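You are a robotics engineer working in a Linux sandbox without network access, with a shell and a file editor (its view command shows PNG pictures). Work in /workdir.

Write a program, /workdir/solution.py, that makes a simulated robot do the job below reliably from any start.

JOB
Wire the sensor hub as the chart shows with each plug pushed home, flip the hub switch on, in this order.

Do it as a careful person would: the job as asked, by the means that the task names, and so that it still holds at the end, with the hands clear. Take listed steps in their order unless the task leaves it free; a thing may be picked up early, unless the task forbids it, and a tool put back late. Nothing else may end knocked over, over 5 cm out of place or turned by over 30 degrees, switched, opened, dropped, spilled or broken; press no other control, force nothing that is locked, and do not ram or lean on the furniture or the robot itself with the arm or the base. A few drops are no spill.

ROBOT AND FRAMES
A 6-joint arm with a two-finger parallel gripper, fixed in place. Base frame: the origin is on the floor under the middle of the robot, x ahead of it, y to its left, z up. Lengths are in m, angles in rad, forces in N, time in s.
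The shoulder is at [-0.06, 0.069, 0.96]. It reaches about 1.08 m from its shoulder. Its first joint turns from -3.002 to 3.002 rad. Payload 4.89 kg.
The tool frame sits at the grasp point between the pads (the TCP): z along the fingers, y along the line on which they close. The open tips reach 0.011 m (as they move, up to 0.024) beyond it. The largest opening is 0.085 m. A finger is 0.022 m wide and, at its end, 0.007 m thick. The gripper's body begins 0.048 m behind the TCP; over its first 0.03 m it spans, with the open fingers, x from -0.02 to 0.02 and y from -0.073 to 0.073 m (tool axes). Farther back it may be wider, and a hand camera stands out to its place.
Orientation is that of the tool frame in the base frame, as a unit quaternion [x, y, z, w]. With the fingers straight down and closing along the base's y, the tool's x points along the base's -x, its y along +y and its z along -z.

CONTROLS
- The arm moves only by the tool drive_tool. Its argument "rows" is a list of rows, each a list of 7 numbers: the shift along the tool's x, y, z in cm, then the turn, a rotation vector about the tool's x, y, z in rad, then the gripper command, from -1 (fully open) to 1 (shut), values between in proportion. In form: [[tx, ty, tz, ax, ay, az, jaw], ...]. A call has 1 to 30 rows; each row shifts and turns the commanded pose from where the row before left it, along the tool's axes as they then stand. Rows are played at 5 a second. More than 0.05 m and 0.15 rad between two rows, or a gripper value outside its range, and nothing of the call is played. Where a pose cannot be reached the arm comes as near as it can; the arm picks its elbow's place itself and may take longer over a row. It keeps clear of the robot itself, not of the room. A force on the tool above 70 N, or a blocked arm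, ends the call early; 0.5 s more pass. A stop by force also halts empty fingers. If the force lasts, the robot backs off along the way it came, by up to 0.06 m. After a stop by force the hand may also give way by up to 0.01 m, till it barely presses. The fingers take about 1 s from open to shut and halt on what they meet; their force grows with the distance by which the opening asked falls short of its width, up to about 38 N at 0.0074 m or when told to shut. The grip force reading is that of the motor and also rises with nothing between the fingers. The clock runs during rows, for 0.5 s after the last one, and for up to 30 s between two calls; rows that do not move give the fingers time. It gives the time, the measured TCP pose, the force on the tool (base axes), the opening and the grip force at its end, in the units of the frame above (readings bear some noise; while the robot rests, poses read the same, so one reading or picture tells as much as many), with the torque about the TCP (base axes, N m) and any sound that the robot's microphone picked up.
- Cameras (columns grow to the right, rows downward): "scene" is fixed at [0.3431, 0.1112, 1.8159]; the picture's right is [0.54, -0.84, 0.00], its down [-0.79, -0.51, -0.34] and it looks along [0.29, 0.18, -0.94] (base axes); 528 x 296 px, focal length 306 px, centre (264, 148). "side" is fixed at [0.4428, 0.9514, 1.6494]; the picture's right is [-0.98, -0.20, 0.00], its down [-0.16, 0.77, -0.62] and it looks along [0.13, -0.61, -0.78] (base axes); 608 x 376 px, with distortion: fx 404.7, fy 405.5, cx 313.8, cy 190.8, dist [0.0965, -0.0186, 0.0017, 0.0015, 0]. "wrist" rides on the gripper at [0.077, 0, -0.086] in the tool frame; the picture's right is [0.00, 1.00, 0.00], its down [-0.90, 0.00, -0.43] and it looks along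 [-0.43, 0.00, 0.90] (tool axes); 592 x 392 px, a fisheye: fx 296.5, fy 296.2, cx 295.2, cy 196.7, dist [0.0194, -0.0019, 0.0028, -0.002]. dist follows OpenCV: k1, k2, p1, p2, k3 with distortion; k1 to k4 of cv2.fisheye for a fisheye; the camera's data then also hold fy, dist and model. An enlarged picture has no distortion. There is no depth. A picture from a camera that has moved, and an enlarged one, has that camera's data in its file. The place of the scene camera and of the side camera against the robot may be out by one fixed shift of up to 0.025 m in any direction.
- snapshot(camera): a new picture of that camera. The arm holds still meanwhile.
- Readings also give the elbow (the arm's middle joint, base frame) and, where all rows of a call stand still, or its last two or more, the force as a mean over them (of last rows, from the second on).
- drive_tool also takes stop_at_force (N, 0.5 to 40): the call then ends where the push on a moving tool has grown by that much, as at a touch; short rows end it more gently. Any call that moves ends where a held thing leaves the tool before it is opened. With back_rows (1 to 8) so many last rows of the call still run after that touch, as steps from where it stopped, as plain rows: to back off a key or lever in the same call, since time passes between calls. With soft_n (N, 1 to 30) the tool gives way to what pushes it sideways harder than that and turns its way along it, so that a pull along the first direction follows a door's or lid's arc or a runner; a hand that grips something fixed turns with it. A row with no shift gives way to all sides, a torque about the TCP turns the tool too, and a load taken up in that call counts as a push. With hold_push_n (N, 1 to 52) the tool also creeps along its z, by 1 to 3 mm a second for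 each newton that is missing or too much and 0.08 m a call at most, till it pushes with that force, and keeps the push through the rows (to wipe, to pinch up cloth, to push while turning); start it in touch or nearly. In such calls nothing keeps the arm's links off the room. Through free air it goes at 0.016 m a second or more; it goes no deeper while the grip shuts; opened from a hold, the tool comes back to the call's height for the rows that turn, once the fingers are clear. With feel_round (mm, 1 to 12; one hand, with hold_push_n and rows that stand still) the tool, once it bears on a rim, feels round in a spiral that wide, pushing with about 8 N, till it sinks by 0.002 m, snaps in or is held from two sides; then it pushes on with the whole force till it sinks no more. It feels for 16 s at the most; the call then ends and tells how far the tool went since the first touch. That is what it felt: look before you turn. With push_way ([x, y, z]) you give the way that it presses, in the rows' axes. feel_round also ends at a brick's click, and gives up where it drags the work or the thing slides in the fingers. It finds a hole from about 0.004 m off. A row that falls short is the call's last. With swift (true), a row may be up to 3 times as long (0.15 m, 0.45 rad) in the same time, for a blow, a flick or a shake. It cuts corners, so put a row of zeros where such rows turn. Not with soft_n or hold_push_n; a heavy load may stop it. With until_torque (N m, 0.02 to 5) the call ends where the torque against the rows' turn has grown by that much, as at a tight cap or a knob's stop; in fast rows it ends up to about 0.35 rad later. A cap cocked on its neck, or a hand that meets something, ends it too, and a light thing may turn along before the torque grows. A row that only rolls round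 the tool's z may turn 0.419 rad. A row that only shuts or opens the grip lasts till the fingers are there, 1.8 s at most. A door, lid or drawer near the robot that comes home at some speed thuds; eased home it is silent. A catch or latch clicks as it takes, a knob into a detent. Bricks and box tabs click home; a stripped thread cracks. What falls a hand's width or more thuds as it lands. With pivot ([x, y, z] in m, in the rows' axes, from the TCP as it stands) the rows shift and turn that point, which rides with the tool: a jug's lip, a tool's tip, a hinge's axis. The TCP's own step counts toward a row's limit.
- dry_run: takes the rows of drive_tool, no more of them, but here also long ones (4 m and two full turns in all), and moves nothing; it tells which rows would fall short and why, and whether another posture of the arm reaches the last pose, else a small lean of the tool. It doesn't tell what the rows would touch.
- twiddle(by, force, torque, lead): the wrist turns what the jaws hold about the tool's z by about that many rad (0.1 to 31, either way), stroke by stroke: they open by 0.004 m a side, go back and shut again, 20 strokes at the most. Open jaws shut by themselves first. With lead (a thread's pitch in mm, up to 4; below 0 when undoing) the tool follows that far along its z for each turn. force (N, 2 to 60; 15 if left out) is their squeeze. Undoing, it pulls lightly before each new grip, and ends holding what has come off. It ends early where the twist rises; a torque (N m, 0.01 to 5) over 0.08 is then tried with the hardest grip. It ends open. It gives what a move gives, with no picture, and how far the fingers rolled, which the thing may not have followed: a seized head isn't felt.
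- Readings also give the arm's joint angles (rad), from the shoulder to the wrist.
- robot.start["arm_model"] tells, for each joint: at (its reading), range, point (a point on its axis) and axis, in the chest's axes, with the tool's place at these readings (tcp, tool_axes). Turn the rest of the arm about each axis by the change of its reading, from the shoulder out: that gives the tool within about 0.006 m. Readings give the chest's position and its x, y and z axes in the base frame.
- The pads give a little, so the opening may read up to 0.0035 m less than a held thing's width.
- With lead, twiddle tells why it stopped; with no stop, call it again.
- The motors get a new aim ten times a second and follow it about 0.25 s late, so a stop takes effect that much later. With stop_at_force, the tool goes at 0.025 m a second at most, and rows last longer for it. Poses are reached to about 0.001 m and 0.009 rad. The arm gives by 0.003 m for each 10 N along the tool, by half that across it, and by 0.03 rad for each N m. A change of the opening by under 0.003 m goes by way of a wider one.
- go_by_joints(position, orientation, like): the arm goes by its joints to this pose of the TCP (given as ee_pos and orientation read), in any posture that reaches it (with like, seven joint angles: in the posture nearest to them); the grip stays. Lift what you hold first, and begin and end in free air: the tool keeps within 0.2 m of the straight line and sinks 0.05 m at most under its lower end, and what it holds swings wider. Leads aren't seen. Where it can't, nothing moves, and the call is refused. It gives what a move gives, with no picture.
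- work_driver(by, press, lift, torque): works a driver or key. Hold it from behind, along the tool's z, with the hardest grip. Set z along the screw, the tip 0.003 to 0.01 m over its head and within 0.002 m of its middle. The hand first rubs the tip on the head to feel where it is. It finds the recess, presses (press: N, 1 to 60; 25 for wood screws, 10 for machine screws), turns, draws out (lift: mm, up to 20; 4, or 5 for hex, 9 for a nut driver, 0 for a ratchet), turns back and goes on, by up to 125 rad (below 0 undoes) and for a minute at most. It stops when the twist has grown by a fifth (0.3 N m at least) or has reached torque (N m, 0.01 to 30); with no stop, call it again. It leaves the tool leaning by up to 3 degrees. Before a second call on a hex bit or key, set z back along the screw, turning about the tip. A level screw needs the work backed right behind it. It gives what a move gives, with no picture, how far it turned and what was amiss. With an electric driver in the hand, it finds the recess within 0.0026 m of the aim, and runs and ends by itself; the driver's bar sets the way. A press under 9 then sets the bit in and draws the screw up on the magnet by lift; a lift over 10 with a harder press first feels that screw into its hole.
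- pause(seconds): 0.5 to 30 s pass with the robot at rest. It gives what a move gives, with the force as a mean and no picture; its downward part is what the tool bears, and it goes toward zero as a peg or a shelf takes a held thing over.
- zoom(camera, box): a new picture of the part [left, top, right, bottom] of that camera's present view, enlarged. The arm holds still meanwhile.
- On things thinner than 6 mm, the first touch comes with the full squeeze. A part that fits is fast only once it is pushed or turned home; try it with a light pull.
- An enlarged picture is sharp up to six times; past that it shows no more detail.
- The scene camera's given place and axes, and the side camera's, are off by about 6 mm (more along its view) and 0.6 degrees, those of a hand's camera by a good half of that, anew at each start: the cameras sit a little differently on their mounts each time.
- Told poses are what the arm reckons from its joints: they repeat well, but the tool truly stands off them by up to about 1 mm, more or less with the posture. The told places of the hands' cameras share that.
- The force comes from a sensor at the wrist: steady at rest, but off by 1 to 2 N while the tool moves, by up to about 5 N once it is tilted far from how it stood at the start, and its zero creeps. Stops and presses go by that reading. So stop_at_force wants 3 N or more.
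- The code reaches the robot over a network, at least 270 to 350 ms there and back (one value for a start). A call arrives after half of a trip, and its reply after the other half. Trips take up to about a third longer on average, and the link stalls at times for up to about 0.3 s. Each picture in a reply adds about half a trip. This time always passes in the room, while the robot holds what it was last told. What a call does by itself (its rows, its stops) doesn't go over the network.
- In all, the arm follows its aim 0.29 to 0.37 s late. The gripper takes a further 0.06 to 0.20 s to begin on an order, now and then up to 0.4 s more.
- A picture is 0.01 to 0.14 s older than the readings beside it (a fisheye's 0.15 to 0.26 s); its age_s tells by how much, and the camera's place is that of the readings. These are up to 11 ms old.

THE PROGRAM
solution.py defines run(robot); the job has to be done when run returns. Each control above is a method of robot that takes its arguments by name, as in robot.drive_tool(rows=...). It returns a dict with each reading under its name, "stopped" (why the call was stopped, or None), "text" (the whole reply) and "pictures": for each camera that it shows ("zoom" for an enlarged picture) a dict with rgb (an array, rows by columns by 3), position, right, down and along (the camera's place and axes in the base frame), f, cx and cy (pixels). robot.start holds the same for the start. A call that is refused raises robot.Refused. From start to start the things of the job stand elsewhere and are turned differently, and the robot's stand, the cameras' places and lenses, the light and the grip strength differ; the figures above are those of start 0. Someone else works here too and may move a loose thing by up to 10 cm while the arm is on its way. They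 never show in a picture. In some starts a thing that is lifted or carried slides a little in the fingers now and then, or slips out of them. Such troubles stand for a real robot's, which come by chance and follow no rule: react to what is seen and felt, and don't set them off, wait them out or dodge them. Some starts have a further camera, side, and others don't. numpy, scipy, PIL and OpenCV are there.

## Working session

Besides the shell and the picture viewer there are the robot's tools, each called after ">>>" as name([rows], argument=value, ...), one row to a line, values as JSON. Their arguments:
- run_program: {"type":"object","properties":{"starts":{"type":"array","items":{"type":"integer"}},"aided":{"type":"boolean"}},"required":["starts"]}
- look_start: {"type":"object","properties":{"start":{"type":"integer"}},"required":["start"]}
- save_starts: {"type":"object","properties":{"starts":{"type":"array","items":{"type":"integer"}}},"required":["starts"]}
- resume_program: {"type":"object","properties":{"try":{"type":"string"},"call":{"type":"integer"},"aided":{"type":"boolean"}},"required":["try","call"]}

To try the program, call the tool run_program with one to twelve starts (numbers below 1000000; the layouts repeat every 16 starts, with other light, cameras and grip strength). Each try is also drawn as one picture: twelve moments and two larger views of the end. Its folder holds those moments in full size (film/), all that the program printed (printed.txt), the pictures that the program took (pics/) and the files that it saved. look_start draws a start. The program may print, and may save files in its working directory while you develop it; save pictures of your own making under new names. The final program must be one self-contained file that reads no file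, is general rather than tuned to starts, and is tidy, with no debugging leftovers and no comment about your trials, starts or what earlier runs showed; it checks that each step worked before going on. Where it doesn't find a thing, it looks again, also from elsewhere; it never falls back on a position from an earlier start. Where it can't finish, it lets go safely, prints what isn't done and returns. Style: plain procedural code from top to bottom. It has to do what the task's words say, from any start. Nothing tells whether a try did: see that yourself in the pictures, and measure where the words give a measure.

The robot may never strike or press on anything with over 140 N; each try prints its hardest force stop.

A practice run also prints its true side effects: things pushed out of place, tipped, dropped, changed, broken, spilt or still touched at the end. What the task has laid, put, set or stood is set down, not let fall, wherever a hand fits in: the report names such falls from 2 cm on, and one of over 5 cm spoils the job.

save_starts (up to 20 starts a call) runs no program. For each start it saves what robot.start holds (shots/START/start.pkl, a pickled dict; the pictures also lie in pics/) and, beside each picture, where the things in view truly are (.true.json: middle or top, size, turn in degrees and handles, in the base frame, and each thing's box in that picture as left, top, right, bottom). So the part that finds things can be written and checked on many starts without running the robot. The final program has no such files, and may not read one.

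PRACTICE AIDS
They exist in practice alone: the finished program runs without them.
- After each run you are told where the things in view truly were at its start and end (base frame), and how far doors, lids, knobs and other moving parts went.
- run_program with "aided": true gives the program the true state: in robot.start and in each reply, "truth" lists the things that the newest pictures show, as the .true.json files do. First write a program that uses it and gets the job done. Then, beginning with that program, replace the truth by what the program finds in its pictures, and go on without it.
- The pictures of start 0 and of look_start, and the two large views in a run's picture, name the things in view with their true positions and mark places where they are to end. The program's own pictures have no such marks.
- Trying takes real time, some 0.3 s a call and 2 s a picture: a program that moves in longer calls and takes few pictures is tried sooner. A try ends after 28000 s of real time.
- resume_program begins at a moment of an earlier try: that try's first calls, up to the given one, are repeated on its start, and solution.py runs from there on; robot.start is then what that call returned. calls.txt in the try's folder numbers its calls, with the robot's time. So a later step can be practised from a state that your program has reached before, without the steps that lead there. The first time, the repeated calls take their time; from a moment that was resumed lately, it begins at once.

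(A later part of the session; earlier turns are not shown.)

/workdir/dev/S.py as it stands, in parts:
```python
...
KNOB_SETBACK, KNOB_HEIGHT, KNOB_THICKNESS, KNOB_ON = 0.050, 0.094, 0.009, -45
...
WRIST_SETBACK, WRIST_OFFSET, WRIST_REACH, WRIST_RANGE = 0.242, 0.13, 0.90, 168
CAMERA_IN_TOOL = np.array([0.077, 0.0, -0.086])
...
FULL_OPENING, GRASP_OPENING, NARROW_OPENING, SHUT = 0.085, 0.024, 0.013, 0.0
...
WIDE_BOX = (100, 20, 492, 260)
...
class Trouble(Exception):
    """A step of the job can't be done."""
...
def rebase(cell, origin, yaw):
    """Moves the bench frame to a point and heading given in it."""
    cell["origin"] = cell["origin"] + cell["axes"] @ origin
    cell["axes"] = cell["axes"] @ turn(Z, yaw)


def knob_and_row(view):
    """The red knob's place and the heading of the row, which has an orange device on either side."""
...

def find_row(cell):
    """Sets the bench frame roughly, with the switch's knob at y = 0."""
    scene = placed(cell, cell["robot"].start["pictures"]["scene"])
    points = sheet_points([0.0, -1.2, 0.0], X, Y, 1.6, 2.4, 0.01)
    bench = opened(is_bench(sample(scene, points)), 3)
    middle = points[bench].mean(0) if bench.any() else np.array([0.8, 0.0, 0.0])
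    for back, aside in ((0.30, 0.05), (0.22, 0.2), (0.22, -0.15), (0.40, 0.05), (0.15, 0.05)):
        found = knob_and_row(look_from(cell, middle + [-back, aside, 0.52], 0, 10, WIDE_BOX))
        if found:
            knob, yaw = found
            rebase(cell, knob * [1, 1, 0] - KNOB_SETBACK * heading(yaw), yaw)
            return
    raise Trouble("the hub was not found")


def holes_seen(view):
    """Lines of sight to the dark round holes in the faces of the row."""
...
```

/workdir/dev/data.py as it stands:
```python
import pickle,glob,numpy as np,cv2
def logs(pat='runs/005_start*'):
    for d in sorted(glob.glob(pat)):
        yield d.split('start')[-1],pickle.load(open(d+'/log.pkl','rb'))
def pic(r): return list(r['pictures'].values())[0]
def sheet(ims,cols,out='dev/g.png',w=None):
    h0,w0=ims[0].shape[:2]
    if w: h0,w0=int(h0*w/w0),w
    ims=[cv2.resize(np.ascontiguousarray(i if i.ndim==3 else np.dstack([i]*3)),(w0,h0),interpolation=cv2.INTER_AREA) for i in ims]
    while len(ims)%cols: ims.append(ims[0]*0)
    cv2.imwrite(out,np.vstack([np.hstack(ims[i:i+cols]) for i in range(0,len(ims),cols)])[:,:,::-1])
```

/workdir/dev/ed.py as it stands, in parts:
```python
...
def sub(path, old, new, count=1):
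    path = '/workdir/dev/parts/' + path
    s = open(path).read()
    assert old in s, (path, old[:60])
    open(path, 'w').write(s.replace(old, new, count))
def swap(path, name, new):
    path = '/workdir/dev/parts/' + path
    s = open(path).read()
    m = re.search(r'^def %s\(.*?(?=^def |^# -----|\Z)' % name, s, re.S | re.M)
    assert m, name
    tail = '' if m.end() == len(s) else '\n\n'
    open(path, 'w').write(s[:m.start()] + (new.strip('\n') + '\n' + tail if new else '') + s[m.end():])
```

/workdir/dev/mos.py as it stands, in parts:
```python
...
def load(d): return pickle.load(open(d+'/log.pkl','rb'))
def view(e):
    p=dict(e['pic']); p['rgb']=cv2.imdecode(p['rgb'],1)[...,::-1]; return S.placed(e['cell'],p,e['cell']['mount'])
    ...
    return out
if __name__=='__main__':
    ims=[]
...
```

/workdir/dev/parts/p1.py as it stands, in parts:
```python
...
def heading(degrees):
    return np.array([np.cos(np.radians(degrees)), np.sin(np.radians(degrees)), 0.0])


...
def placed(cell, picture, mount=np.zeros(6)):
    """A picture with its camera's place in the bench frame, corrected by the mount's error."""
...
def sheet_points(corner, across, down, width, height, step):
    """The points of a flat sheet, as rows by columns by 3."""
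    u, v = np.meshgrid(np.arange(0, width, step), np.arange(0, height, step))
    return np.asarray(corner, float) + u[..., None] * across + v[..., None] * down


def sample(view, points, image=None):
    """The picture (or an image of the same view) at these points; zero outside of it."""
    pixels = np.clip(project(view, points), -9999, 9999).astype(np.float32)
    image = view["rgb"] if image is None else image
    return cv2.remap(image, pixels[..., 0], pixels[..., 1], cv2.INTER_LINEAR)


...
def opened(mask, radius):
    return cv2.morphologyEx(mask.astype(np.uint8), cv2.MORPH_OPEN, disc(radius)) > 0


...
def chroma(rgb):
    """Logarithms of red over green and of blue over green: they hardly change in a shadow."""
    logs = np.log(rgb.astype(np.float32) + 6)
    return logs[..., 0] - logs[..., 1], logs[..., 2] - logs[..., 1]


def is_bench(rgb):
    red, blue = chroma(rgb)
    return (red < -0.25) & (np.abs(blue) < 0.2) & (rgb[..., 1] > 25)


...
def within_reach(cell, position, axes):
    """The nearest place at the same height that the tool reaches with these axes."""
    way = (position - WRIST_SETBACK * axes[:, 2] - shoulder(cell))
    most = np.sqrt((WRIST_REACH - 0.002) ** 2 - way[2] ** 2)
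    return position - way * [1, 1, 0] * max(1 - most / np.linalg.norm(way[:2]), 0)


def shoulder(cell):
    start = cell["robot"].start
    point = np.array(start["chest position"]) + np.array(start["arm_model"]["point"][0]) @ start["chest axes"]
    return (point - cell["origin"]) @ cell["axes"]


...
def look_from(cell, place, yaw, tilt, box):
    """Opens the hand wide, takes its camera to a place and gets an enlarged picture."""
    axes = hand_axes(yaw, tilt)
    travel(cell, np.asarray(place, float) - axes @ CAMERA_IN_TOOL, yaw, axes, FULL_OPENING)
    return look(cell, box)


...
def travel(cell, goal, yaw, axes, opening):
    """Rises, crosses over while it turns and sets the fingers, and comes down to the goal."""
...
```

View /workdir/dev/g.png

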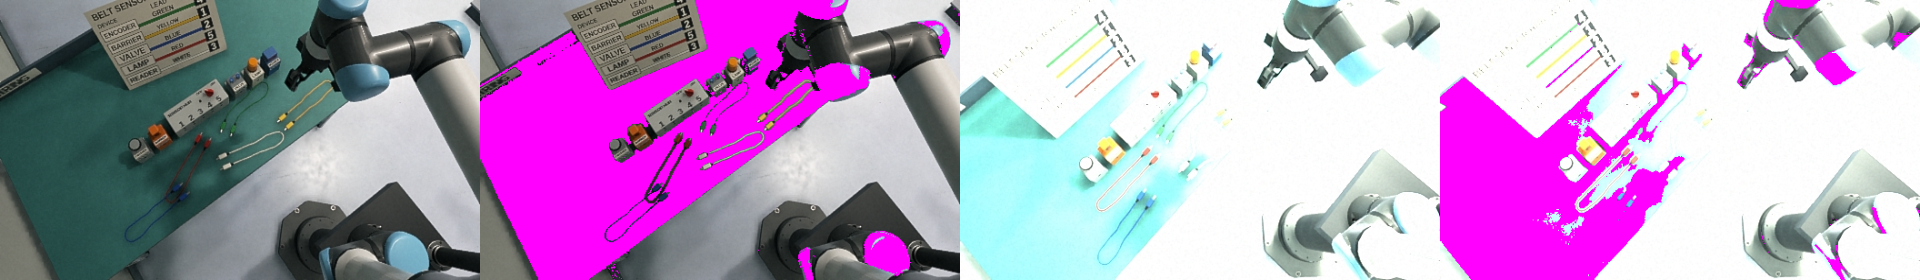

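```bash
cd /workdir; cat > dev/t25.py <<'E'
import sys,glob,pickle; sys.path.insert(0,'dev')
from mos import *
out=[]
seen=set()
for d in sorted(glob.glob('runs/0*_start*')):
    s=int(d.split('start')[1])
    if s in seen or not os.path.exists(d+'/log.pkl'): continue
    try: L=load(d); e=[e for e in L if e['box']==tuple(S.SURVEY_BOX)][1]
    except Exception: continue
    seen.add(s); im=view(e)['rgb']; h,w=im.shape[:2]; c=im[int(h*.3):int(h*.6),int(w*.3):int(w*.7)].reshape(-1,3)
    m=np.median(c,0); r,b=S.chroma(m[None]); out.append((m[1],s,r[0],b[0]))
out.sort(); print(len(out)); print(' '.join('%d:%d(%.2f,%.2f)'%(s,g,r,b) for g,s,r,b in out[:6]+out[-8:]))
a=np.array(out); print(a[:,2].min(),a[:,2].max(),a[:,3].min(),a[:,3].max(), np.percentile(a[:,0],[10,50,90]))
for cam in ('scene','side','wrist'):
    v=[]
    for d in glob.glob('shots/*'):
        p=pickle.load(open(d+'/start.pkl','rb'))['pictures']
        if cam in p: im=p[cam]['rgb']; v.append((round(float((im.min(-1)>248).mean()),2),int(im.mean()),int(d[6:])))
    print(cam,sorted(v)[-5:],sorted(v,key=lambda x:x[1])[:3])
E
sed -i '1s/import sys,/import os,sys,/' dev/t25.py; python3 dev/t25.py
```

```text
65
75:120(-0.62,0.00) 105:125(-0.67,0.06) 72:127(-0.63,0.02) 86:131(-0.58,0.01) 119:133(-0.57,-0.01) 113:136(-0.47,-0.05) 102:178(-0.50,-0.02) 97:179(-0.47,-0.03) 127:179(-0.54,0.03) 112:181(-0.49,-0.01) 76:185(-0.53,0.05) 101:185(-0.51,0.04) 131:189(-0.60,0.09) 80:196(-0.42,-0.09)
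-0.6705045700073242 -0.40857553482055664 -0.09333181381225586 0.08829259872436523 [140.4 157.  178.6]
scene [(0.06, 131, 9), (0.08, 127, 205), (0.09, 160, 208), (0.15, 159, 14), (0.58, 233, 139)] [(0.0, 99, 2), (0.01, 104, 209), (0.0, 107, 10)]
side [(0.05, 158, 203), (0.05, 168, 205), (0.06, 104, 4), (0.06, 133, 6), (0.06, 169, 139)] [(0.0, 99, 213), (0.06, 104, 4), (0.0, 106, 5)]
wrist [(0.11, 118, 15), (0.11, 138, 203), (0.12, 115, 9), (0.13, 143, 216), (0.17, 136, 215)] [(0.03, 98, 209), (0.02, 99, 211), (0.01, 100, 212)]
```

```bash
cd /workdir; python3 - <<'E'
import sys; sys.path.insert(0,'/workdir/dev')
from ed import *
swap('p2.py','find_row','''
def find_row(cell):
    """Looks along the bench, from its middle outwards. Sets the bench frame roughly, with the knob at y = 0."""
    scene = placed(cell, cell["robot"].start["pictures"]["scene"])
    points = sheet_points([0.0, -1.2, 0.0], X, Y, 1.6, 2.4, 0.01)
    bench = opened(is_bench(sample(scene, points)), 3)
    middle = points[bench].mean(0) if bench.any() else shoulder(cell) * [1, 1, 0] + WRIST_REACH * X
    for back in (0.30, 0.18, 0.42):
        for aside in (0.0, -0.2, 0.2, -0.4, 0.4, -0.6, 0.6):
            found = knob_and_row(look_from(cell, middle + [-back, aside, 0.52], 0, 10, WIDE_BOX))
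            if found:
                knob, yaw = found
                rebase(cell, knob * [1, 1, 0] - KNOB_SETBACK * heading(yaw), yaw)
                return
    raise Trouble("the hub was not found")
''')
sub('p1.py','''    travel(cell, np.asarray(place, float) - axes @ CAMERA_IN_TOOL, yaw, axes, FULL_OPENING)
''','''    travel(cell, within_reach(cell, place - axes @ CAMERA_IN_TOOL, axes), yaw, axes, FULL_OPENING)
''')
E
dev/mk.sh; python3 dev/lint.py; grep -n "def within_reach" -A6 dev/S.py; python3 - <<'E'
import sys; sys.path.insert(0,'/workdir/dev')
from mos import *
# how far the reach clamp moves the looks of measure_sockets and read_chart in the farthest and nearest layouts
for d in ('022_start131','019_start126','022_start128'):
    L=load('runs/'+d); st=pickle.load(open('shots/3/start.pkl','rb'))
    class R: start=st
    c=dict(L[-1]['cell'],robot=R); worst=0
    for e in L[:9]:
        if e['box'] in (S.ROW_BOX,S.CHART_BOX,S.WIDE_BOX):
            c=dict(e['cell'],robot=R); p,a=e['pose']; print(round(1000*np.linalg.norm(S.within_reach(c,p,a)-p)),end=' ')
    print(d)
E
```

```text
unused top []
1412 lines
245:def within_reach(cell, position, axes):
246-    """The nearest place at the same height that the tool reaches with these axes."""
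247-    way = (position - WRIST_SETBACK * axes[:, 2] - shoulder(cell))
248-    most = np.sqrt((WRIST_REACH - 0.002) ** 2 - way[2] ** 2)
249-    return position - way * [1, 1, 0] * max(1 - most / np.linalg.norm(way[:2]), 0)
250-
251-
0 0 0 0 0 0 0 0 022_start131
0 0 0 0 0 0 0 0 019_start126
0 0 0 0 0 0 0 0 022_start128
```

```bash
cd /workdir; cp -r dev/parts dev/parts_v7; cmp solution.py dev/S.py && grep -n -i -e 'open(' -e pickle -e truth solution.py
```

```text
(no output)
```

>>> run_program(starts=[139,144,145,146,147,148,149,150,151,152,153,154], aided=false)

```text
start 139: the program ran to its end; ended at 1058 s after 422 calls; force stops 0; side effects: none; picture: runs/024_start139/film.png
truly, at the start (base frame, m): green lead middle [0.754, 0.114, 0.743]; green plug middle [0.719, 0.244, 0.747], turned 105.0 degrees; green plug middle [0.757, 0.254, 0.747], turned 101.0 degrees; yellow lead middle [0.589, -0.068, 0.743]; yellow plug middle [0.61, 0.069, 0.748], turned 75.0 degrees; yellow plug middle [0.648, 0.057, 0.747], turned 75.0 degrees; blue lead middle [0.612, 0.583, 0.743]; blue plug middle [0.612, 0.446, 0.747], turned 99.0 degrees; blue plug middle [0.651, 0.452, 0.747], turned 106.0 degrees; red lead middle [0.722, 0.474, 0.743]; red plug middle [0.702, 0.337, 0.747], turned 97.0 degrees; red plug middle [0.742, 0.337, 0.747], turned 88.0 degrees; white lead middle [0.608, 0.164, 0.743]; white plug middle [0.572, 0.283, 0.747], turned 119.0 degrees; white plug middle [0.612, 0.282, 0.747], turned 44.0 degrees; hub switch middle [0.84, 0.185, 0.823], turned to 0.0 degrees (shut 0.0, open 90.0)
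truly, at the end (base frame, m): green lead middle [0.664, 0.357, 0.759]; green plug middle [0.775, 0.5, 0.78], turned 20.0 degrees; green plug middle [0.775, 0.21, 0.78], turned -8.0 degrees; yellow lead middle [0.677, 0.307, 0.765]; yellow plug middle [0.775, 0.419, 0.78], turned 155.0 degrees; yellow plug middle [0.775, 0.33, 0.78], turned 19.0 degrees; blue lead middle [0.651, 0.183, 0.759]; blue plug middle [0.775, 0.08, 0.78], turned 179.0 degrees; blue plug middle [0.775, 0.29, 0.78], turned -170.0 degrees; red lead middle [0.7, 0.156, 0.773]; red plug middle [0.775, 0.001, 0.78], turned 128.0 degrees; red plug middle [0.775, 0.17, 0.78], turned -122.0 degrees; white lead middle [0.684, 0.106, 0.768]; white plug middle [0.774, 0.249, 0.78], turned -94.0 degrees; white plug middle [0.775, -0.079, 0.78], turned 69.0 degrees; hub switch middle [0.84, 0.185, 0.823], turned to 90.0 degrees (shut 0.0, open 90.0)
truly, parts that move: hub switch turns from 0 (shut) to 90 (open) degrees: 0 at the start, 0 to 90 on the way, 90 at the end
The hub is wired as the chart shows and switched on.

start 144: the program ran to its end; ended at 2391 s after 1028 calls; force stops 0; side effects: none; picture: runs/024_start144/film.png
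truly, at the start (base frame, m): green lead middle [0.673, 0.043, 0.743]; green plug middle [0.712, 0.175, 0.747], turned 64.0 degrees; green plug middle [0.748, 0.159, 0.747], turned 67.0 degrees; yellow lead middle [0.568, 0.032, 0.743]; yellow plug middle [0.582, 0.17, 0.747], turned 68.0 degrees; yellow plug middle [0.62, 0.16, 0.747], turned 77.0 degrees; blue lead middle [0.686, 0.695, 0.743]; blue plug middle [0.614, 0.578, 0.747], turned 67.0 degrees; blue plug middle [0.651, 0.562, 0.747], turned 74.0 degrees; red lead middle [0.736, 0.61, 0.743]; red plug middle [0.707, 0.475, 0.747], turned 93.0 degrees; red plug middle [0.747, 0.472, 0.747], turned 85.0 degrees; white lead middle [0.627, 0.32, 0.743]; white plug middle [0.589, 0.452, 0.747], turned 97.0 degrees; white plug middle [0.628, 0.457, 0.747], turned 99.0 degrees; hub switch middle [0.84, 0.285, 0.823], turned to 0.0 degrees (shut 0.0, open 90.0)
truly, at the end (base frame, m): green lead middle [0.663, 0.45, 0.756]; green plug middle [0.775, 0.6, 0.78], turned -99.0 degrees; green plug middle [0.775, 0.31, 0.78], turned 42.0 degrees; yellow lead middle [0.642, 0.471, 0.757]; yellow plug middle [0.775, 0.52, 0.779], turned 12.0 degrees; yellow plug middle [0.775, 0.43, 0.78], turned 50.0 degrees; blue lead middle [0.651, 0.283, 0.76]; blue plug middle [0.775, 0.18, 0.78], turned 147.0 degrees; blue plug middle [0.775, 0.39, 0.78], turned -35.0 degrees; red lead middle [0.645, 0.185, 0.759]; red plug middle [0.775, 0.1, 0.78], turned -173.0 degrees; red plug middle [0.775, 0.27, 0.78], turned 95.0 degrees; white lead middle [0.674, 0.185, 0.761]; white plug middle [0.775, 0.35, 0.78], turned 73.0 degrees; white plug middle [0.775, 0.02, 0.78], turned 89.0 degrees; hub switch middle [0.84, 0.285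, 0.823], turned to 90.0 degrees (shut 0.0, open 90.0)
truly, parts that move: hub switch turns from 0 (shut) to 90 (open) degrees: 0 at the start, 0 to 90 on the way, 90 at the end
The hub is wired as the chart shows and switched on.

start 145: the program ran to its end; ended at 1041 s after 400 calls; force stops 0; side effects: none; picture: runs/024_start145/film.png
truly, at the start (base frame, m): green lead middle [0.751, -0.009, 0.743]; green plug middle [0.751, 0.129, 0.747], turned 83.0 degrees; green plug middle [0.79, 0.123, 0.747], turned 102.0 degrees; yellow lead middle [0.724, -0.063, 0.745]; yellow plug middle [0.66, 0.061, 0.747], turned 114.0 degrees; yellow plug middle [0.698, 0.071, 0.748], turned -73.0 degrees; blue lead middle [0.622, 0.618, 0.743]; blue plug middle [0.626, 0.481, 0.747], turned 101.0 degrees; blue plug middle [0.666, 0.488, 0.747], turned 108.0 degrees; red lead middle [0.793, 0.471, 0.743]; red plug middle [0.746, 0.341, 0.747], turned 85.0 degrees; red plug middle [0.785, 0.333, 0.747], turned 77.0 degrees; white lead middle [0.72, 0.276, 0.743]; white plug middle [0.627, 0.378, 0.747], turned 123.0 degrees; white plug middle [0.661, 0.4, 0.747], turned 125.0 degrees; hub switch middle [0.89, 0.185, 0.823], turned to 0.0 degrees (shut 0.0, open 90.0)
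truly, at the end (base frame, m): green lead middle [0.713, 0.353, 0.759]; green plug middle [0.825, 0.5, 0.78], turned 36.0 degrees; green plug middle [0.825, 0.21, 0.78], turned -74.0 degrees; yellow lead middle [0.691, 0.368, 0.758]; yellow plug middle [0.825, 0.42, 0.78], turned 151.0 degrees; yellow plug middle [0.825, 0.33, 0.779], turned -24.0 degrees; blue lead middle [0.703, 0.176, 0.761]; blue plug middle [0.825, 0.08, 0.78], turned 156.0 degrees; blue plug middle [0.825, 0.29, 0.78], turned -93.0 degrees; red lead middle [0.696, 0.093, 0.76]; red plug middle [0.825, 0.0, 0.78], turned 171.0 degrees; red plug middle [0.825, 0.17, 0.78], turned 104.0 degrees; white lead middle [0.725, 0.086, 0.761]; white plug middle [0.825, 0.25, 0.78], turned 151.0 degrees; white plug middle [0.825, -0.08, 0.78], turned -21.0 degrees; hub switch middle [0.89, 0.185, 0.823], turned to 90.0 degrees (shut 0.0, open 90.0)
truly, parts that move: hub switch turns from 0 (shut) to 90 (open) degrees: 0 at the start, 0 to 90 on the way, 90 at the end
The hub is wired as the chart shows and switched on.

start 146: the program ran to its end; ended at 1320 s after 515 calls; force stops 0; side effects: none; picture: runs/024_start146/film.png
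truly, at the start (base frame, m): green lead middle [0.702, 0.077, 0.743]; green plug middle [0.653, 0.202, 0.747], turned 111.0 degrees; green plug middle [0.69, 0.216, 0.747], turned 107.0 degrees; yellow lead middle [0.474, -0.014, 0.738]; yellow plug middle [0.526, 0.113, 0.747], turned -65.0 degrees; yellow plug middle [0.56, 0.093, 0.747], turned -38.0 degrees; blue lead middle [0.539, 0.679, 0.743]; blue plug middle [0.528, 0.542, 0.747], turned 94.0 degrees; blue plug middle [0.568, 0.544, 0.747], turned 101.0 degrees; red lead middle [0.658, 0.44, 0.743]; red plug middle [0.625, 0.308, 0.747], turned 78.0 degrees; red plug middle [0.665, 0.301, 0.747], turned 78.0 degrees; white lead middle [0.61, 0.348, 0.744]; white plug middle [0.617, 0.477, 0.747], turned 103.0 degrees; white plug middle [0.656, 0.48, 0.747], turned 89.0 degrees; hub switch middle [0.79, 0.235, 0.823], turned to 0.0 degrees (shut 0.0, open 90.0)
truly, at the end (base frame, m): green lead middle [0.641, 0.369, 0.761]; green plug middle [0.725, 0.55, 0.78], turned 79.0 degrees; green plug middle [0.725, 0.26, 0.78], turned 86.0 degrees; yellow lead middle [0.592, 0.414, 0.76]; yellow plug middle [0.725, 0.47, 0.78], turned 136.0 degrees; yellow plug middle [0.725, 0.38, 0.78], turned 68.0 degrees; blue lead middle [0.6, 0.237, 0.76]; blue plug middle [0.725, 0.13, 0.78], turned 37.0 degrees; blue plug middle [0.725, 0.34, 0.78], turned -48.0 degrees; red lead middle [0.598, 0.142, 0.755]; red plug middle [0.725, 0.05, 0.78], turned -173.0 degrees; red plug middle [0.725, 0.22, 0.78], turned -175.0 degrees; white lead middle [0.625, 0.139, 0.763]; white plug middle [0.725, 0.3, 0.78], turned -167.0 degrees; white plug middle [0.725, -0.03, 0.78], turned 23.0 degrees; hub switch middle [0.79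, 0.235, 0.823], turned to 90.0 degrees (shut 0.0, open 90.0)
truly, parts that move: hub switch turns from 0 (shut) to 90 (open) degrees: 0 at the start, 0 to 90 on the way, 90 at the end
The hub is wired as the chart shows and switched on.

start 147: the program ran to its end; ended at 902 s after 345 calls; force stops 0; side effects: none; picture: runs/024_start147/film.png
truly, at the start (base frame, m): green lead middle [0.838, -0.085, 0.743]; green plug middle [0.802, 0.048, 0.747], turned 96.0 degrees; green plug middle [0.841, 0.053, 0.747], turned 99.0 degrees; yellow lead middle [0.767, -0.161, 0.743]; yellow plug middle [0.709, -0.034, 0.747], turned 100.0 degrees; yellow plug middle [0.747, -0.025, 0.747], turned 112.0 degrees; blue lead middle [0.678, 0.551, 0.743]; blue plug middle [0.708, 0.416, 0.747], turned 116.0 degrees; blue plug middle [0.743, 0.431, 0.747], turned 124.0 degrees; red lead middle [0.736, 0.445, 0.745]; red plug middle [0.792, 0.316, 0.747], turned 103.0 degrees; red plug middle [0.823, 0.341, 0.747], turned 88.0 degrees; white lead middle [0.752, 0.105, 0.743]; white plug middle [0.755, 0.242, 0.747], turned 79.0 degrees; white plug middle [0.794, 0.235, 0.747], turned 82.0 degrees; hub switch middle [0.94, 0.135, 0.823], turned to 0.0 degrees (shut 0.0, open 90.0)
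truly, at the end (base frame, m): green lead middle [0.764, 0.306, 0.76]; green plug middle [0.875, 0.45, 0.78], turned -159.0 degrees; green plug middle [0.875, 0.16, 0.78], turned -156.0 degrees; yellow lead middle [0.741, 0.318, 0.758]; yellow plug middle [0.875, 0.37, 0.78], turned 60.0 degrees; yellow plug middle [0.875, 0.28, 0.78], turned -40.0 degrees; blue lead middle [0.758, 0.124, 0.764]; blue plug middle [0.875, 0.03, 0.78], turned 1.0 degrees; blue plug middle [0.875, 0.24, 0.78], turned 33.0 degrees; red lead middle [0.746, 0.04, 0.763]; red plug middle [0.875, -0.05, 0.78], turned -3.0 degrees; red plug middle [0.875, 0.12, 0.78], turned -27.0 degrees; white lead middle [0.777, 0.031, 0.769]; white plug middle [0.875, 0.2, 0.78], turned -26.0 degrees; white plug middle [0.875, -0.13, 0.78], turned -141.0 degrees; hub switch middle [0.94, 0.135, 0.823], turned to 90.0 degrees (shut 0.0, open 90.0)
truly, parts that move: hub switch turns from 0 (shut) to 90 (open) degrees: 0 at the start, 0 to 90 on the way, 90 at the end
The hub is wired as the chart shows and switched on.

start 148: the program ran to its end; ended at 1052 s after 419 calls; force stops 0; side effects: none; picture: runs/024_start148/film.png
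truly, at the start (base frame, m): green lead middle [0.714, 0.093, 0.743]; green plug middle [0.721, 0.231, 0.747], turned 78.0 degrees; green plug middle [0.76, 0.223, 0.747], turned 80.0 degrees; yellow lead middle [0.551, -0.096, 0.743]; yellow plug middle [0.588, 0.037, 0.747], turned 9.0 degrees; yellow plug middle [0.625, 0.021, 0.747], turned 7.0 degrees; blue lead middle [0.625, 0.568, 0.743]; blue plug middle [0.617, 0.43, 0.747], turned 96.0 degrees; blue plug middle [0.657, 0.434, 0.747], turned 103.0 degrees; red lead middle [0.774, 0.498, 0.743]; red plug middle [0.732, 0.377, 0.747], turned 59.0 degrees; red plug middle [0.768, 0.358, 0.747], turned 87.0 degrees; white lead middle [0.567, 0.216, 0.743]; white plug middle [0.572, 0.354, 0.747], turned 79.0 degrees; white plug middle [0.611, 0.347, 0.747], turned 81.0 degrees; hub switch middle [0.84, 0.185, 0.823], turned to 0.0 degrees (shut 0.0, open 90.0)
truly, at the end (base frame, m): green lead middle [0.676, 0.341, 0.762]; green plug middle [0.774, 0.499, 0.78], turned -35.0 degrees; green plug middle [0.775, 0.21, 0.78], turned -165.0 degrees; yellow lead middle [0.641, 0.376, 0.76]; yellow plug middle [0.775, 0.42, 0.78], turned 91.0 degrees; yellow plug middle [0.775, 0.33, 0.78], turned -50.0 degrees; blue lead middle [0.65, 0.187, 0.76]; blue plug middle [0.775, 0.08, 0.78], turned 165.0 degrees; blue plug middle [0.775, 0.29, 0.78], turned -145.0 degrees; red lead middle [0.648, 0.079, 0.762]; red plug middle [0.775, 0.0, 0.78], turned 136.0 degrees; red plug middle [0.775, 0.17, 0.78], turned -77.0 degrees; white lead middle [0.674, 0.082, 0.766]; white plug middle [0.775, 0.25, 0.78], turned -90.0 degrees; white plug middle [0.775, -0.08, 0.78], turned 20.0 degrees; hub switch middle [0.84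, 0.185, 0.823], turned to 90.0 degrees (shut 0.0, open 90.0)
truly, parts that move: hub switch turns from 0 (shut) to 90 (open) degrees: 0 at the start, 0 to 90 on the way, 90 at the end
The hub is wired as the chart shows and switched on.

start 149: the program ran to its end; ended at 1334 s after 533 calls; force stops 0; side effects: none; picture: runs/024_start149/film.png
truly, at the start (base frame, m): green lead middle [0.622, 0.128, 0.743]; green plug middle [0.649, 0.263, 0.747], turned 69.0 degrees; green plug middle [0.687, 0.25, 0.747], turned 73.0 degrees; yellow lead middle [0.484, 0.048, 0.741]; yellow plug middle [0.531, 0.178, 0.747], turned -47.0 degrees; yellow plug middle [0.567, 0.159, 0.748], turned 60.0 degrees; blue lead middle [0.547, 0.694, 0.743]; blue plug middle [0.538, 0.557, 0.747], turned 95.0 degrees; blue plug middle [0.578, 0.56, 0.747], turned 103.0 degrees; red lead middle [0.697, 0.521, 0.743]; red plug middle [0.635, 0.402, 0.747], turned 63.0 degrees; red plug middle [0.67, 0.383, 0.747], turned 62.0 degrees; white lead middle [0.581, 0.274, 0.743]; white plug middle [0.545, 0.407, 0.747], turned 95.0 degrees; white plug middle [0.585, 0.412, 0.747], turned 99.0 degrees; hub switch middle [0.79, 0.285, 0.823], turned to 0.0 degrees (shut 0.0, open 90.0)
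truly, at the end (base frame, m): green lead middle [0.613, 0.453, 0.76]; green plug middle [0.725, 0.6, 0.78], turned 57.0 degrees; green plug middle [0.725, 0.31, 0.78], turned 12.0 degrees; yellow lead middle [0.621, 0.492, 0.762]; yellow plug middle [0.725, 0.52, 0.78], turned 9.0 degrees; yellow plug middle [0.725, 0.43, 0.78], turned -90.0 degrees; blue lead middle [0.604, 0.275, 0.761]; blue plug middle [0.725, 0.18, 0.78], turned -66.0 degrees; blue plug middle [0.725, 0.39, 0.78], turned 40.0 degrees; red lead middle [0.608, 0.213, 0.763]; red plug middle [0.725, 0.1, 0.78], turned -71.0 degrees; red plug middle [0.725, 0.27, 0.78], turned -50.0 degrees; white lead middle [0.626, 0.183, 0.769]; white plug middle [0.725, 0.35, 0.78], turned -90.0 degrees; white plug middle [0.725, 0.021, 0.78], turned 111.0 degrees; hub switch middle [0.79, 0.285, 0.823], turned to 90.0 degrees (shut 0.0, open 90.0)
truly, parts that move: hub switch turns from 0 (shut) to 90 (open) degrees: 0 at the start, 0 to 90 on the way, 90 at the end
The hub is wired as the chart shows and switched on.

start 150: the program ran to its end; ended at 1974 s after 792 calls; force stops 0; side effects: none; picture: runs/024_start150/film.png
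truly, at the start (base frame, m): green lead middle [0.738, 0.132, 0.744]; green plug middle [0.742, 0.272, 0.748], turned -108.0 degrees; green plug middle [0.78, 0.26, 0.747], turned 70.0 degrees; yellow lead middle [0.681, -0.031, 0.743]; yellow plug middle [0.637, 0.1, 0.747], turned 93.0 degrees; yellow plug middle [0.676, 0.107, 0.747], turned 102.0 degrees; blue lead middle [0.638, 0.652, 0.743]; blue plug middle [0.671, 0.519, 0.747], turned 113.0 degrees; blue plug middle [0.708, 0.534, 0.747], turned 120.0 degrees; red lead middle [0.764, 0.531, 0.743]; red plug middle [0.724, 0.399, 0.747], turned 88.0 degrees; red plug middle [0.763, 0.393, 0.747], turned 80.0 degrees; white lead middle [0.691, 0.284, 0.743]; white plug middle [0.624, 0.404, 0.747], turned 110.0 degrees; white plug middle [0.661, 0.419, 0.747], turned 115.0 degrees; hub switch middle [0.89, 0.235, 0.823], turned to 0.0 degrees (shut 0.0, open 90.0)
truly, at the end (base frame, m): green lead middle [0.721, 0.387, 0.758]; green plug middle [0.825, 0.549, 0.78], turned 54.0 degrees; green plug middle [0.825, 0.26, 0.78], turned 89.0 degrees; yellow lead middle [0.755, 0.353, 0.768]; yellow plug middle [0.825, 0.47, 0.78], turned -52.0 degrees; yellow plug middle [0.825, 0.38, 0.78], turned 115.0 degrees; blue lead middle [0.705, 0.237, 0.755]; blue plug middle [0.825, 0.13, 0.78], turned 31.0 degrees; blue plug middle [0.825, 0.34, 0.78], turned -90.0 degrees; red lead middle [0.701, 0.115, 0.758]; red plug middle [0.825, 0.05, 0.78], turned -132.0 degrees; red plug middle [0.825, 0.22, 0.78], turned -22.0 degrees; white lead middle [0.735, 0.112, 0.763]; white plug middle [0.825, 0.3, 0.78], turned -90.0 degrees; white plug middle [0.824, -0.03, 0.78], turned -32.0 degrees; hub switch middle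 [0.89, 0.234, 0.823], turned to 90.0 degrees (shut 0.0, open 90.0)
truly, parts that move: hub switch turns from 0 (shut) to 90 (open) degrees: 0 at the start, 0 to 90 on the way, 90 at the end
The hub is wired as the chart shows and switched on.

start 151: the program ran to its end; ended at 1506 s after 606 calls; force stops 0; side effects: none; picture: runs/024_start151/film.png
truly, at the start (base frame, m): green lead middle [0.718, 0.003, 0.743]; green plug middle [0.675, 0.134, 0.747], turned 99.0 degrees; green plug middle [0.715, 0.141, 0.747], turned 101.0 degrees; yellow lead middle [0.657, -0.211, 0.743]; yellow plug middle [0.605, -0.083, 0.747], turned 96.0 degrees; yellow plug middle [0.644, -0.074, 0.747], turned 105.0 degrees; blue lead middle [0.677, 0.552, 0.743]; blue plug middle [0.603, 0.436, 0.747], turned 66.0 degrees; blue plug middle [0.639, 0.419, 0.747], turned 78.0 degrees; red lead middle [0.691, 0.375, 0.743]; red plug middle [0.701, 0.235, 0.747], turned 114.0 degrees; red plug middle [0.737, 0.251, 0.747], turned 118.0 degrees; white lead middle [0.565, 0.138, 0.743]; white plug middle [0.607, 0.27, 0.747], turned 44.0 degrees; white plug middle [0.643, 0.252, 0.747], turned 52.0 degrees; hub switch middle [0.84, 0.135, 0.823], turned to 0.0 degrees (shut 0.0, open 90.0)
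truly, at the end (base frame, m): green lead middle [0.664, 0.305, 0.758]; green plug middle [0.775, 0.45, 0.78], turned -158.0 degrees; green plug middle [0.775, 0.16, 0.78], turned -35.0 degrees; yellow lead middle [0.645, 0.342, 0.759]; yellow plug middle [0.775, 0.37, 0.78], turned 175.0 degrees; yellow plug middle [0.775, 0.28, 0.78], turned -117.0 degrees; blue lead middle [0.667, 0.129, 0.774]; blue plug middle [0.775, 0.03, 0.78], turned -135.0 degrees; blue plug middle [0.775, 0.24, 0.78], turned 90.0 degrees; red lead middle [0.646, 0.044, 0.759]; red plug middle [0.775, -0.05, 0.78], turned -99.0 degrees; red plug middle [0.775, 0.12, 0.78], turned -89.0 degrees; white lead middle [0.742, 0.059, 0.784]; white plug middle [0.775, 0.2, 0.781], turned -155.0 degrees; white plug middle [0.775, -0.13, 0.781], turned 5.0 degrees; hub switch middle [0.84, 0.135, 0.823], turned to 90.0 degrees (shut 0.0, open 90.0)
truly, parts that move: hub switch turns from 0 (shut) to 90 (open) degrees: 0 at the start, 0 to 90 on the way, 90 at the end
The hub is wired as the chart shows and switched on.

start 152: the program ran to its end; ended at 935 s after 366 calls; force stops 0; side effects: none; picture: runs/024_start152/film.png
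truly, at the start (base frame, m): green lead middle [0.745, -0.031, 0.743]; green plug middle [0.742, 0.109, 0.747], turned 78.0 degrees; green plug middle [0.781, 0.099, 0.747], turned 74.0 degrees; yellow lead middle [0.695, -0.147, 0.743]; yellow plug middle [0.666, -0.012, 0.747], turned 87.0 degrees; yellow plug middle [0.706, -0.009, 0.747], turned 95.0 degrees; blue lead middle [0.692, 0.646, 0.743]; blue plug middle [0.646, 0.516, 0.747], turned 79.0 degrees; blue plug middle [0.685, 0.508, 0.747], turned 86.0 degrees; red lead middle [0.738, 0.501, 0.743]; red plug middle [0.737, 0.363, 0.747], turned 105.0 degrees; red plug middle [0.776, 0.369, 0.747], turned 96.0 degrees; white lead middle [0.627, 0.171, 0.743]; white plug middle [0.685, 0.296, 0.747], turned 51.0 degrees; white plug middle [0.718, 0.274, 0.747], turned 53.0 degrees; hub switch middle [0.89, 0.185, 0.823], turned to 0.0 degrees (shut 0.0, open 90.0)
truly, at the end (base frame, m): green lead middle [0.714, 0.348, 0.759]; green plug middle [0.825, 0.5, 0.78], turned 89.0 degrees; green plug middle [0.825, 0.21, 0.78], turned -19.0 degrees; yellow lead middle [0.691, 0.373, 0.759]; yellow plug middle [0.825, 0.42, 0.78], turned -173.0 degrees; yellow plug middle [0.825, 0.33, 0.78], turned 71.0 degrees; blue lead middle [0.716, 0.18, 0.778]; blue plug middle [0.825, 0.08, 0.78], turned -12.0 degrees; blue plug middle [0.825, 0.29, 0.78], turned 90.0 degrees; red lead middle [0.696, 0.087, 0.759]; red plug middle [0.825, 0.0, 0.78], turned -146.0 degrees; red plug middle [0.825, 0.17, 0.78], turned -174.0 degrees; white lead middle [0.725, 0.086, 0.761]; white plug middle [0.825, 0.25, 0.78], turned 4.0 degrees; white plug middle [0.825, -0.08, 0.78], turned -24.0 degrees; hub switch middle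 [0.89, 0.185, 0.823], turned to 90.0 degrees (shut 0.0, open 90.0)
truly, parts that move: hub switch turns from 0 (shut) to 90 (open) degrees: 0 at the start, 0 to 90 on the way, 90 at the end
The hub is wired as the chart shows and switched on.

start 153: the program ran to its end; ended at 1327 s after 497 calls; force stops 0; side effects: none; picture: runs/024_start153/film.png
truly, at the start (base frame, m): green lead middle [0.676, 0.112, 0.744]; green plug middle [0.676, 0.25, 0.748], turned -94.0 degrees; green plug middle [0.711, 0.245, 0.747], turned 46.0 degrees; yellow lead middle [0.563, -0.076, 0.743]; yellow plug middle [0.588, 0.06, 0.747], turned 60.0 degrees; yellow plug middle [0.626, 0.047, 0.747], turned 62.0 degrees; blue lead middle [0.68, 0.639, 0.743]; blue plug middle [0.667, 0.502, 0.747], turned 93.0 degrees; blue plug middle [0.706, 0.504, 0.747], turned 102.0 degrees; red lead middle [0.688, 0.505, 0.744]; red plug middle [0.683, 0.369, 0.747], turned 100.0 degrees; red plug middle [0.723, 0.372, 0.747], turned 94.0 degrees; white lead middle [0.642, 0.204, 0.743]; white plug middle [0.579, 0.323, 0.747], turned 41.0 degrees; white plug middle [0.615, 0.341, 0.747], turned 120.0 degrees; hub switch middle [0.84, 0.235, 0.823], turned to 0.0 degrees (shut 0.0, open 90.0)
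truly, at the end (base frame, m): green lead middle [0.674, 0.394, 0.759]; green plug middle [0.775, 0.55, 0.78], turned -15.0 degrees; green plug middle [0.775, 0.26, 0.78], turned 83.0 degrees; yellow lead middle [0.652, 0.455, 0.763]; yellow plug middle [0.775, 0.47, 0.78], turned 2.0 degrees; yellow plug middle [0.775, 0.38, 0.78], turned -90.0 degrees; blue lead middle [0.666, 0.237, 0.756]; blue plug middle [0.775, 0.13, 0.78], turned -132.0 degrees; blue plug middle [0.775, 0.339, 0.78], turned 161.0 degrees; red lead middle [0.657, 0.104, 0.769]; red plug middle [0.775, 0.05, 0.78], turned -125.0 degrees; red plug middle [0.775, 0.22, 0.78], turned -46.0 degrees; white lead middle [0.677, 0.137, 0.761]; white plug middle [0.775, 0.3, 0.78], turned 62.0 degrees; white plug middle [0.775, -0.029, 0.78], turned -104.0 degrees; hub switch middle [0.84, 0.235, 0.823], turned to 90.0 degrees (shut 0.0, open 90.0)
truly, parts that move: hub switch turns from 0 (shut) to 90 (open) degrees: 0 at the start, 0 to 90 on the way, 90 at the end
The hub is wired as the chart shows and switched on.

start 154: the program ran to its end; ended at 2405 s after 1015 calls; force stops 0; side effects: none; picture: runs/024_start154/film.png
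truly, at the start (base frame, m): green lead middle [0.705, 0.018, 0.743]; green plug middle [0.648, 0.133, 0.747], turned 136.0 degrees; green plug middle [0.681, 0.155, 0.747], turned 117.0 degrees; yellow lead middle [0.568, -0.184, 0.743]; yellow plug middle [0.536, -0.05, 0.747], turned 88.0 degrees; yellow plug middle [0.576, -0.047, 0.747], turned 97.0 degrees; blue lead middle [0.562, 0.552, 0.743]; blue plug middle [0.554, 0.414, 0.747], turned -37.0 degrees; blue plug middle [0.594, 0.418, 0.748], turned -85.0 degrees; red lead middle [0.618, 0.372, 0.743]; red plug middle [0.66, 0.241, 0.747], turned 131.0 degrees; red plug middle [0.695, 0.258, 0.747], turned 115.0 degrees; white lead middle [0.542, 0.091, 0.743]; white plug middle [0.55, 0.229, 0.747], turned 77.0 degrees; white plug middle [0.589, 0.221, 0.747], turned 80.0 degrees; hub switch middle [0.79, 0.135, 0.823], turned to 0.0 degrees (shut 0.0, open 90.0)
truly, at the end (base frame, m): green lead middle [0.645, 0.292, 0.771]; green plug middle [0.724, 0.45, 0.78], turned -24.0 degrees; green plug middle [0.725, 0.16, 0.779], turned -42.0 degrees; yellow lead middle [0.591, 0.331, 0.758]; yellow plug middle [0.725, 0.37, 0.78], turned -33.0 degrees; yellow plug middle [0.725, 0.28, 0.78], turned 1.0 degrees; blue lead middle [0.649, 0.161, 0.781]; blue plug middle [0.725, 0.03, 0.78], turned 90.0 degrees; blue plug middle [0.725, 0.24, 0.78], turned 89.0 degrees; red lead middle [0.622, 0.091, 0.759]; red plug middle [0.725, -0.05, 0.78], turned -141.0 degrees; red plug middle [0.725, 0.119, 0.78], turned -96.0 degrees; white lead middle [0.64, 0.033, 0.764]; white plug middle [0.725, 0.2, 0.78], turned -37.0 degrees; white plug middle [0.725, -0.13, 0.78], turned 23.0 degrees; hub switch middle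 [0.79, 0.135, 0.823], turned to 90.0 degrees (shut 0.0, open 90.0)
truly, parts that move: hub switch turns from 0 (shut) to 90 (open) degrees: 0 at the start, 0 to 90 on the way, 90 at the end
The hub is wired as the chart shows and switched on.
```

```bash
cd /workdir; cmp solution.py dev/S.py && echo clean; ls runs/024_start144; ls runs/024_start144/pics | wc -l; ls runs/024_start144/pics | sed -n '7,12p'; f=$(ls runs/024_start144/pics/*.json | sed -n 20p); echo $f; cat $f | head -c 600; echo; head -5 runs/024_start144/calls.txt; cat runs/024_start144/printed.txt
```

```text
clean
calls.txt
film
film.png
pics
printed.txt
solution.py
540
002_zoom.json
002_zoom.png
005_zoom.json
005_zoom.png
007_zoom.json
007_zoom.png
runs/024_start144/pics/073_zoom.json
{"position": [0.6435, 0.0854, 1.1192], "right": [0.0035, 1.0, -0.0025], "down": [0.9638, -0.0027, 0.2665], "along": [0.2665, -0.0033, -0.9638], "f": 317.9, "cx": 294.1, "cy": 404.5, "age_s": 0.208}
1 3.0 s drive_tool
2 3.4 s zoom
3 7.2 s drive_tool
4 7.5 s zoom
5 10.4 s drive_tool
The hub is wired as the chart shows and switched on.
```

View /workdir/runs/024_start144/film.png

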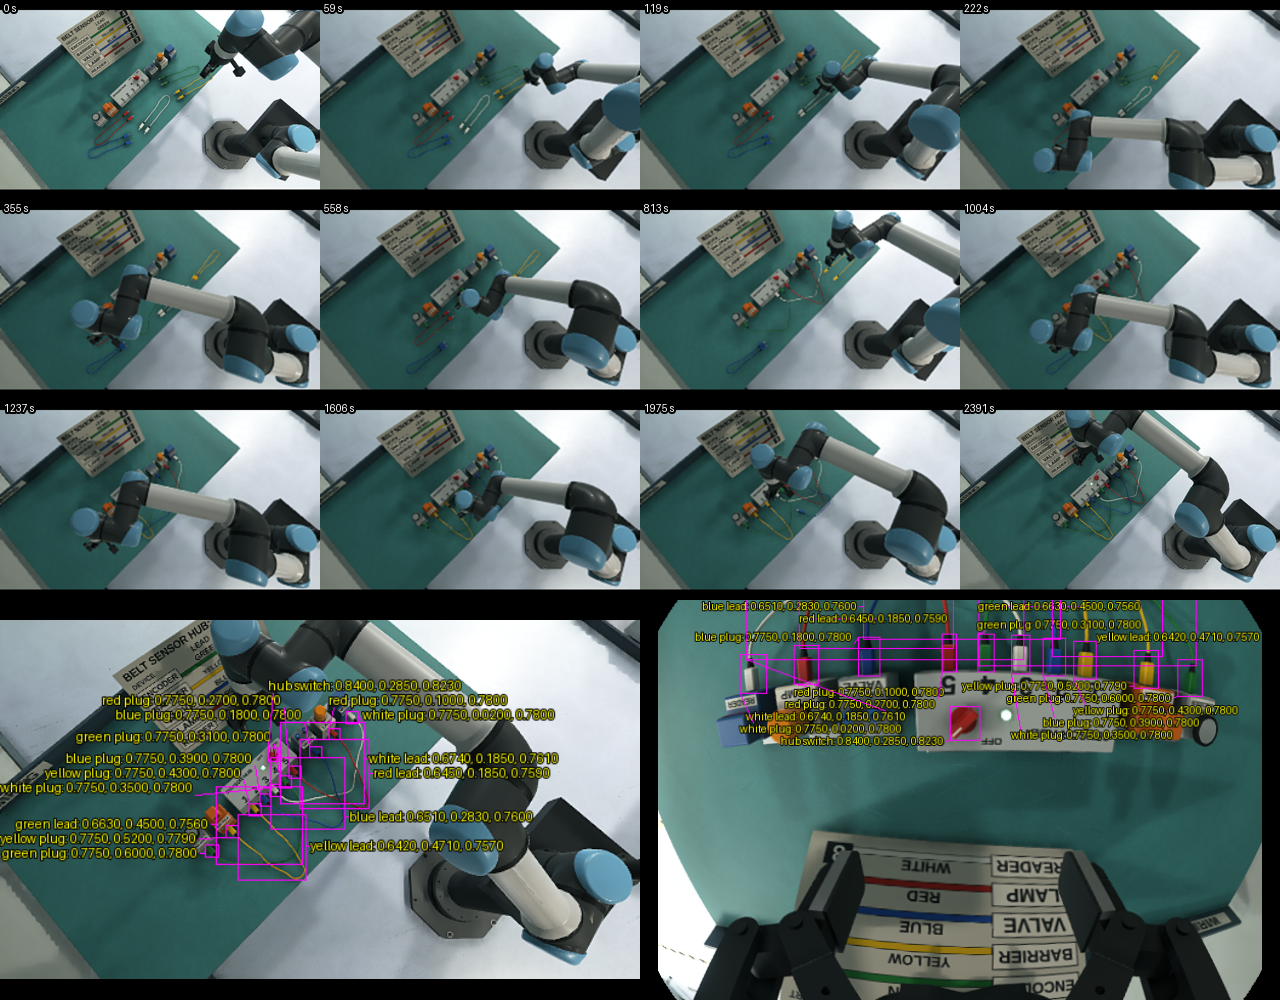

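```bash
cd /workdir; cat > dev/mos2.py <<'E'
# mos2.py DIR:knobx,knoby:lo:hi[:every] : survey mosaics from a clean run's pics
import sys,glob,json,os; sys.path.insert(0,'dev')
from data import *
import S
def pics(d):
    out=[]
    for f in glob.glob('runs/'+d+'/pics/*_zoom.json'):
        j=json.load(open(f)); j['n']=int(os.path.basename(f).split('_')[0]); j['file']=f[:-4]+'png'; out.append(j)
    return sorted(out,key=lambda j:j['n'])
def cellof(k): return {'origin':np.array([k[0]-.05,k[1],.74]),'axes':np.eye(3)}
def view(j,c): return S.placed(c,{**j,'rgb':cv2.imread(j['file'])[...,::-1]})
def mosaic(js,c,step=0.002):
    pts=S.sheet_points([0.03,0.50,0.0075],-S.Y,-S.X,1.05,0.36,step)
    out=np.zeros(pts.shape,np.uint8); best=np.full(pts.shape[:2],9.)
    for j in js:
        v=view(j,c); im=S.sample(v,pts,cv2.GaussianBlur(v['rgb'],(0,0),0.7))
        d=np.linalg.norm(pts[...,:2]-v['position'][:2],axis=-1)+9*(im.max(-1)==0)
        out[d<best]=im[d<best]; best=np.minimum(best,d)
    return out
def groups(P):
    G=[];cur=[]
    for j in P:
        su=abs(j['f']-317.9)<15 and j['cy']>380 and abs(j['position'][2]-1.12)<.012
        if su and (not cur or j['n']-cur[-1]['n']<=2): cur.append(j); continue
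        if len(cur)>=3: G.append(cur)
        cur=[j] if su else []
    return G
if __name__=='__main__':
    ims=[]
    for a in sys.argv[1:]:
        d,k,lo,hi,*ev=a.split(':'); c=cellof([float(x) for x in k.split(',')]); G=groups(pics(d)); print(d,len(G),'surveys',[g[-1]['n'] for g in G])
        for g in [g for g in G if int(lo)<=g[-1]['n']<=int(hi)][::int(ev[0]) if ev else 1]:
            m=mosaic(g,c); cv2.putText(m,d[-3:]+' c%d'%g[-1]['n'],(3,173),0,0.5,(200,0,200),2); ims.append(m)
    sheet(ims,3)
E
python3 dev/mos2.py 024_start144:0.84,0.285:380:1100:2
```

```text
024_start144 36 surveys [198, 220, 272, 320, 344, 365, 391, 416, 441, 467, 485, 504, 527, 550, 568, 587, 633, 654, 672, 691, 709, 731, 749, 768, 786, 825, 843, 864, 882, 921, 939, 958, 978, 996, 1015, 1035]
```

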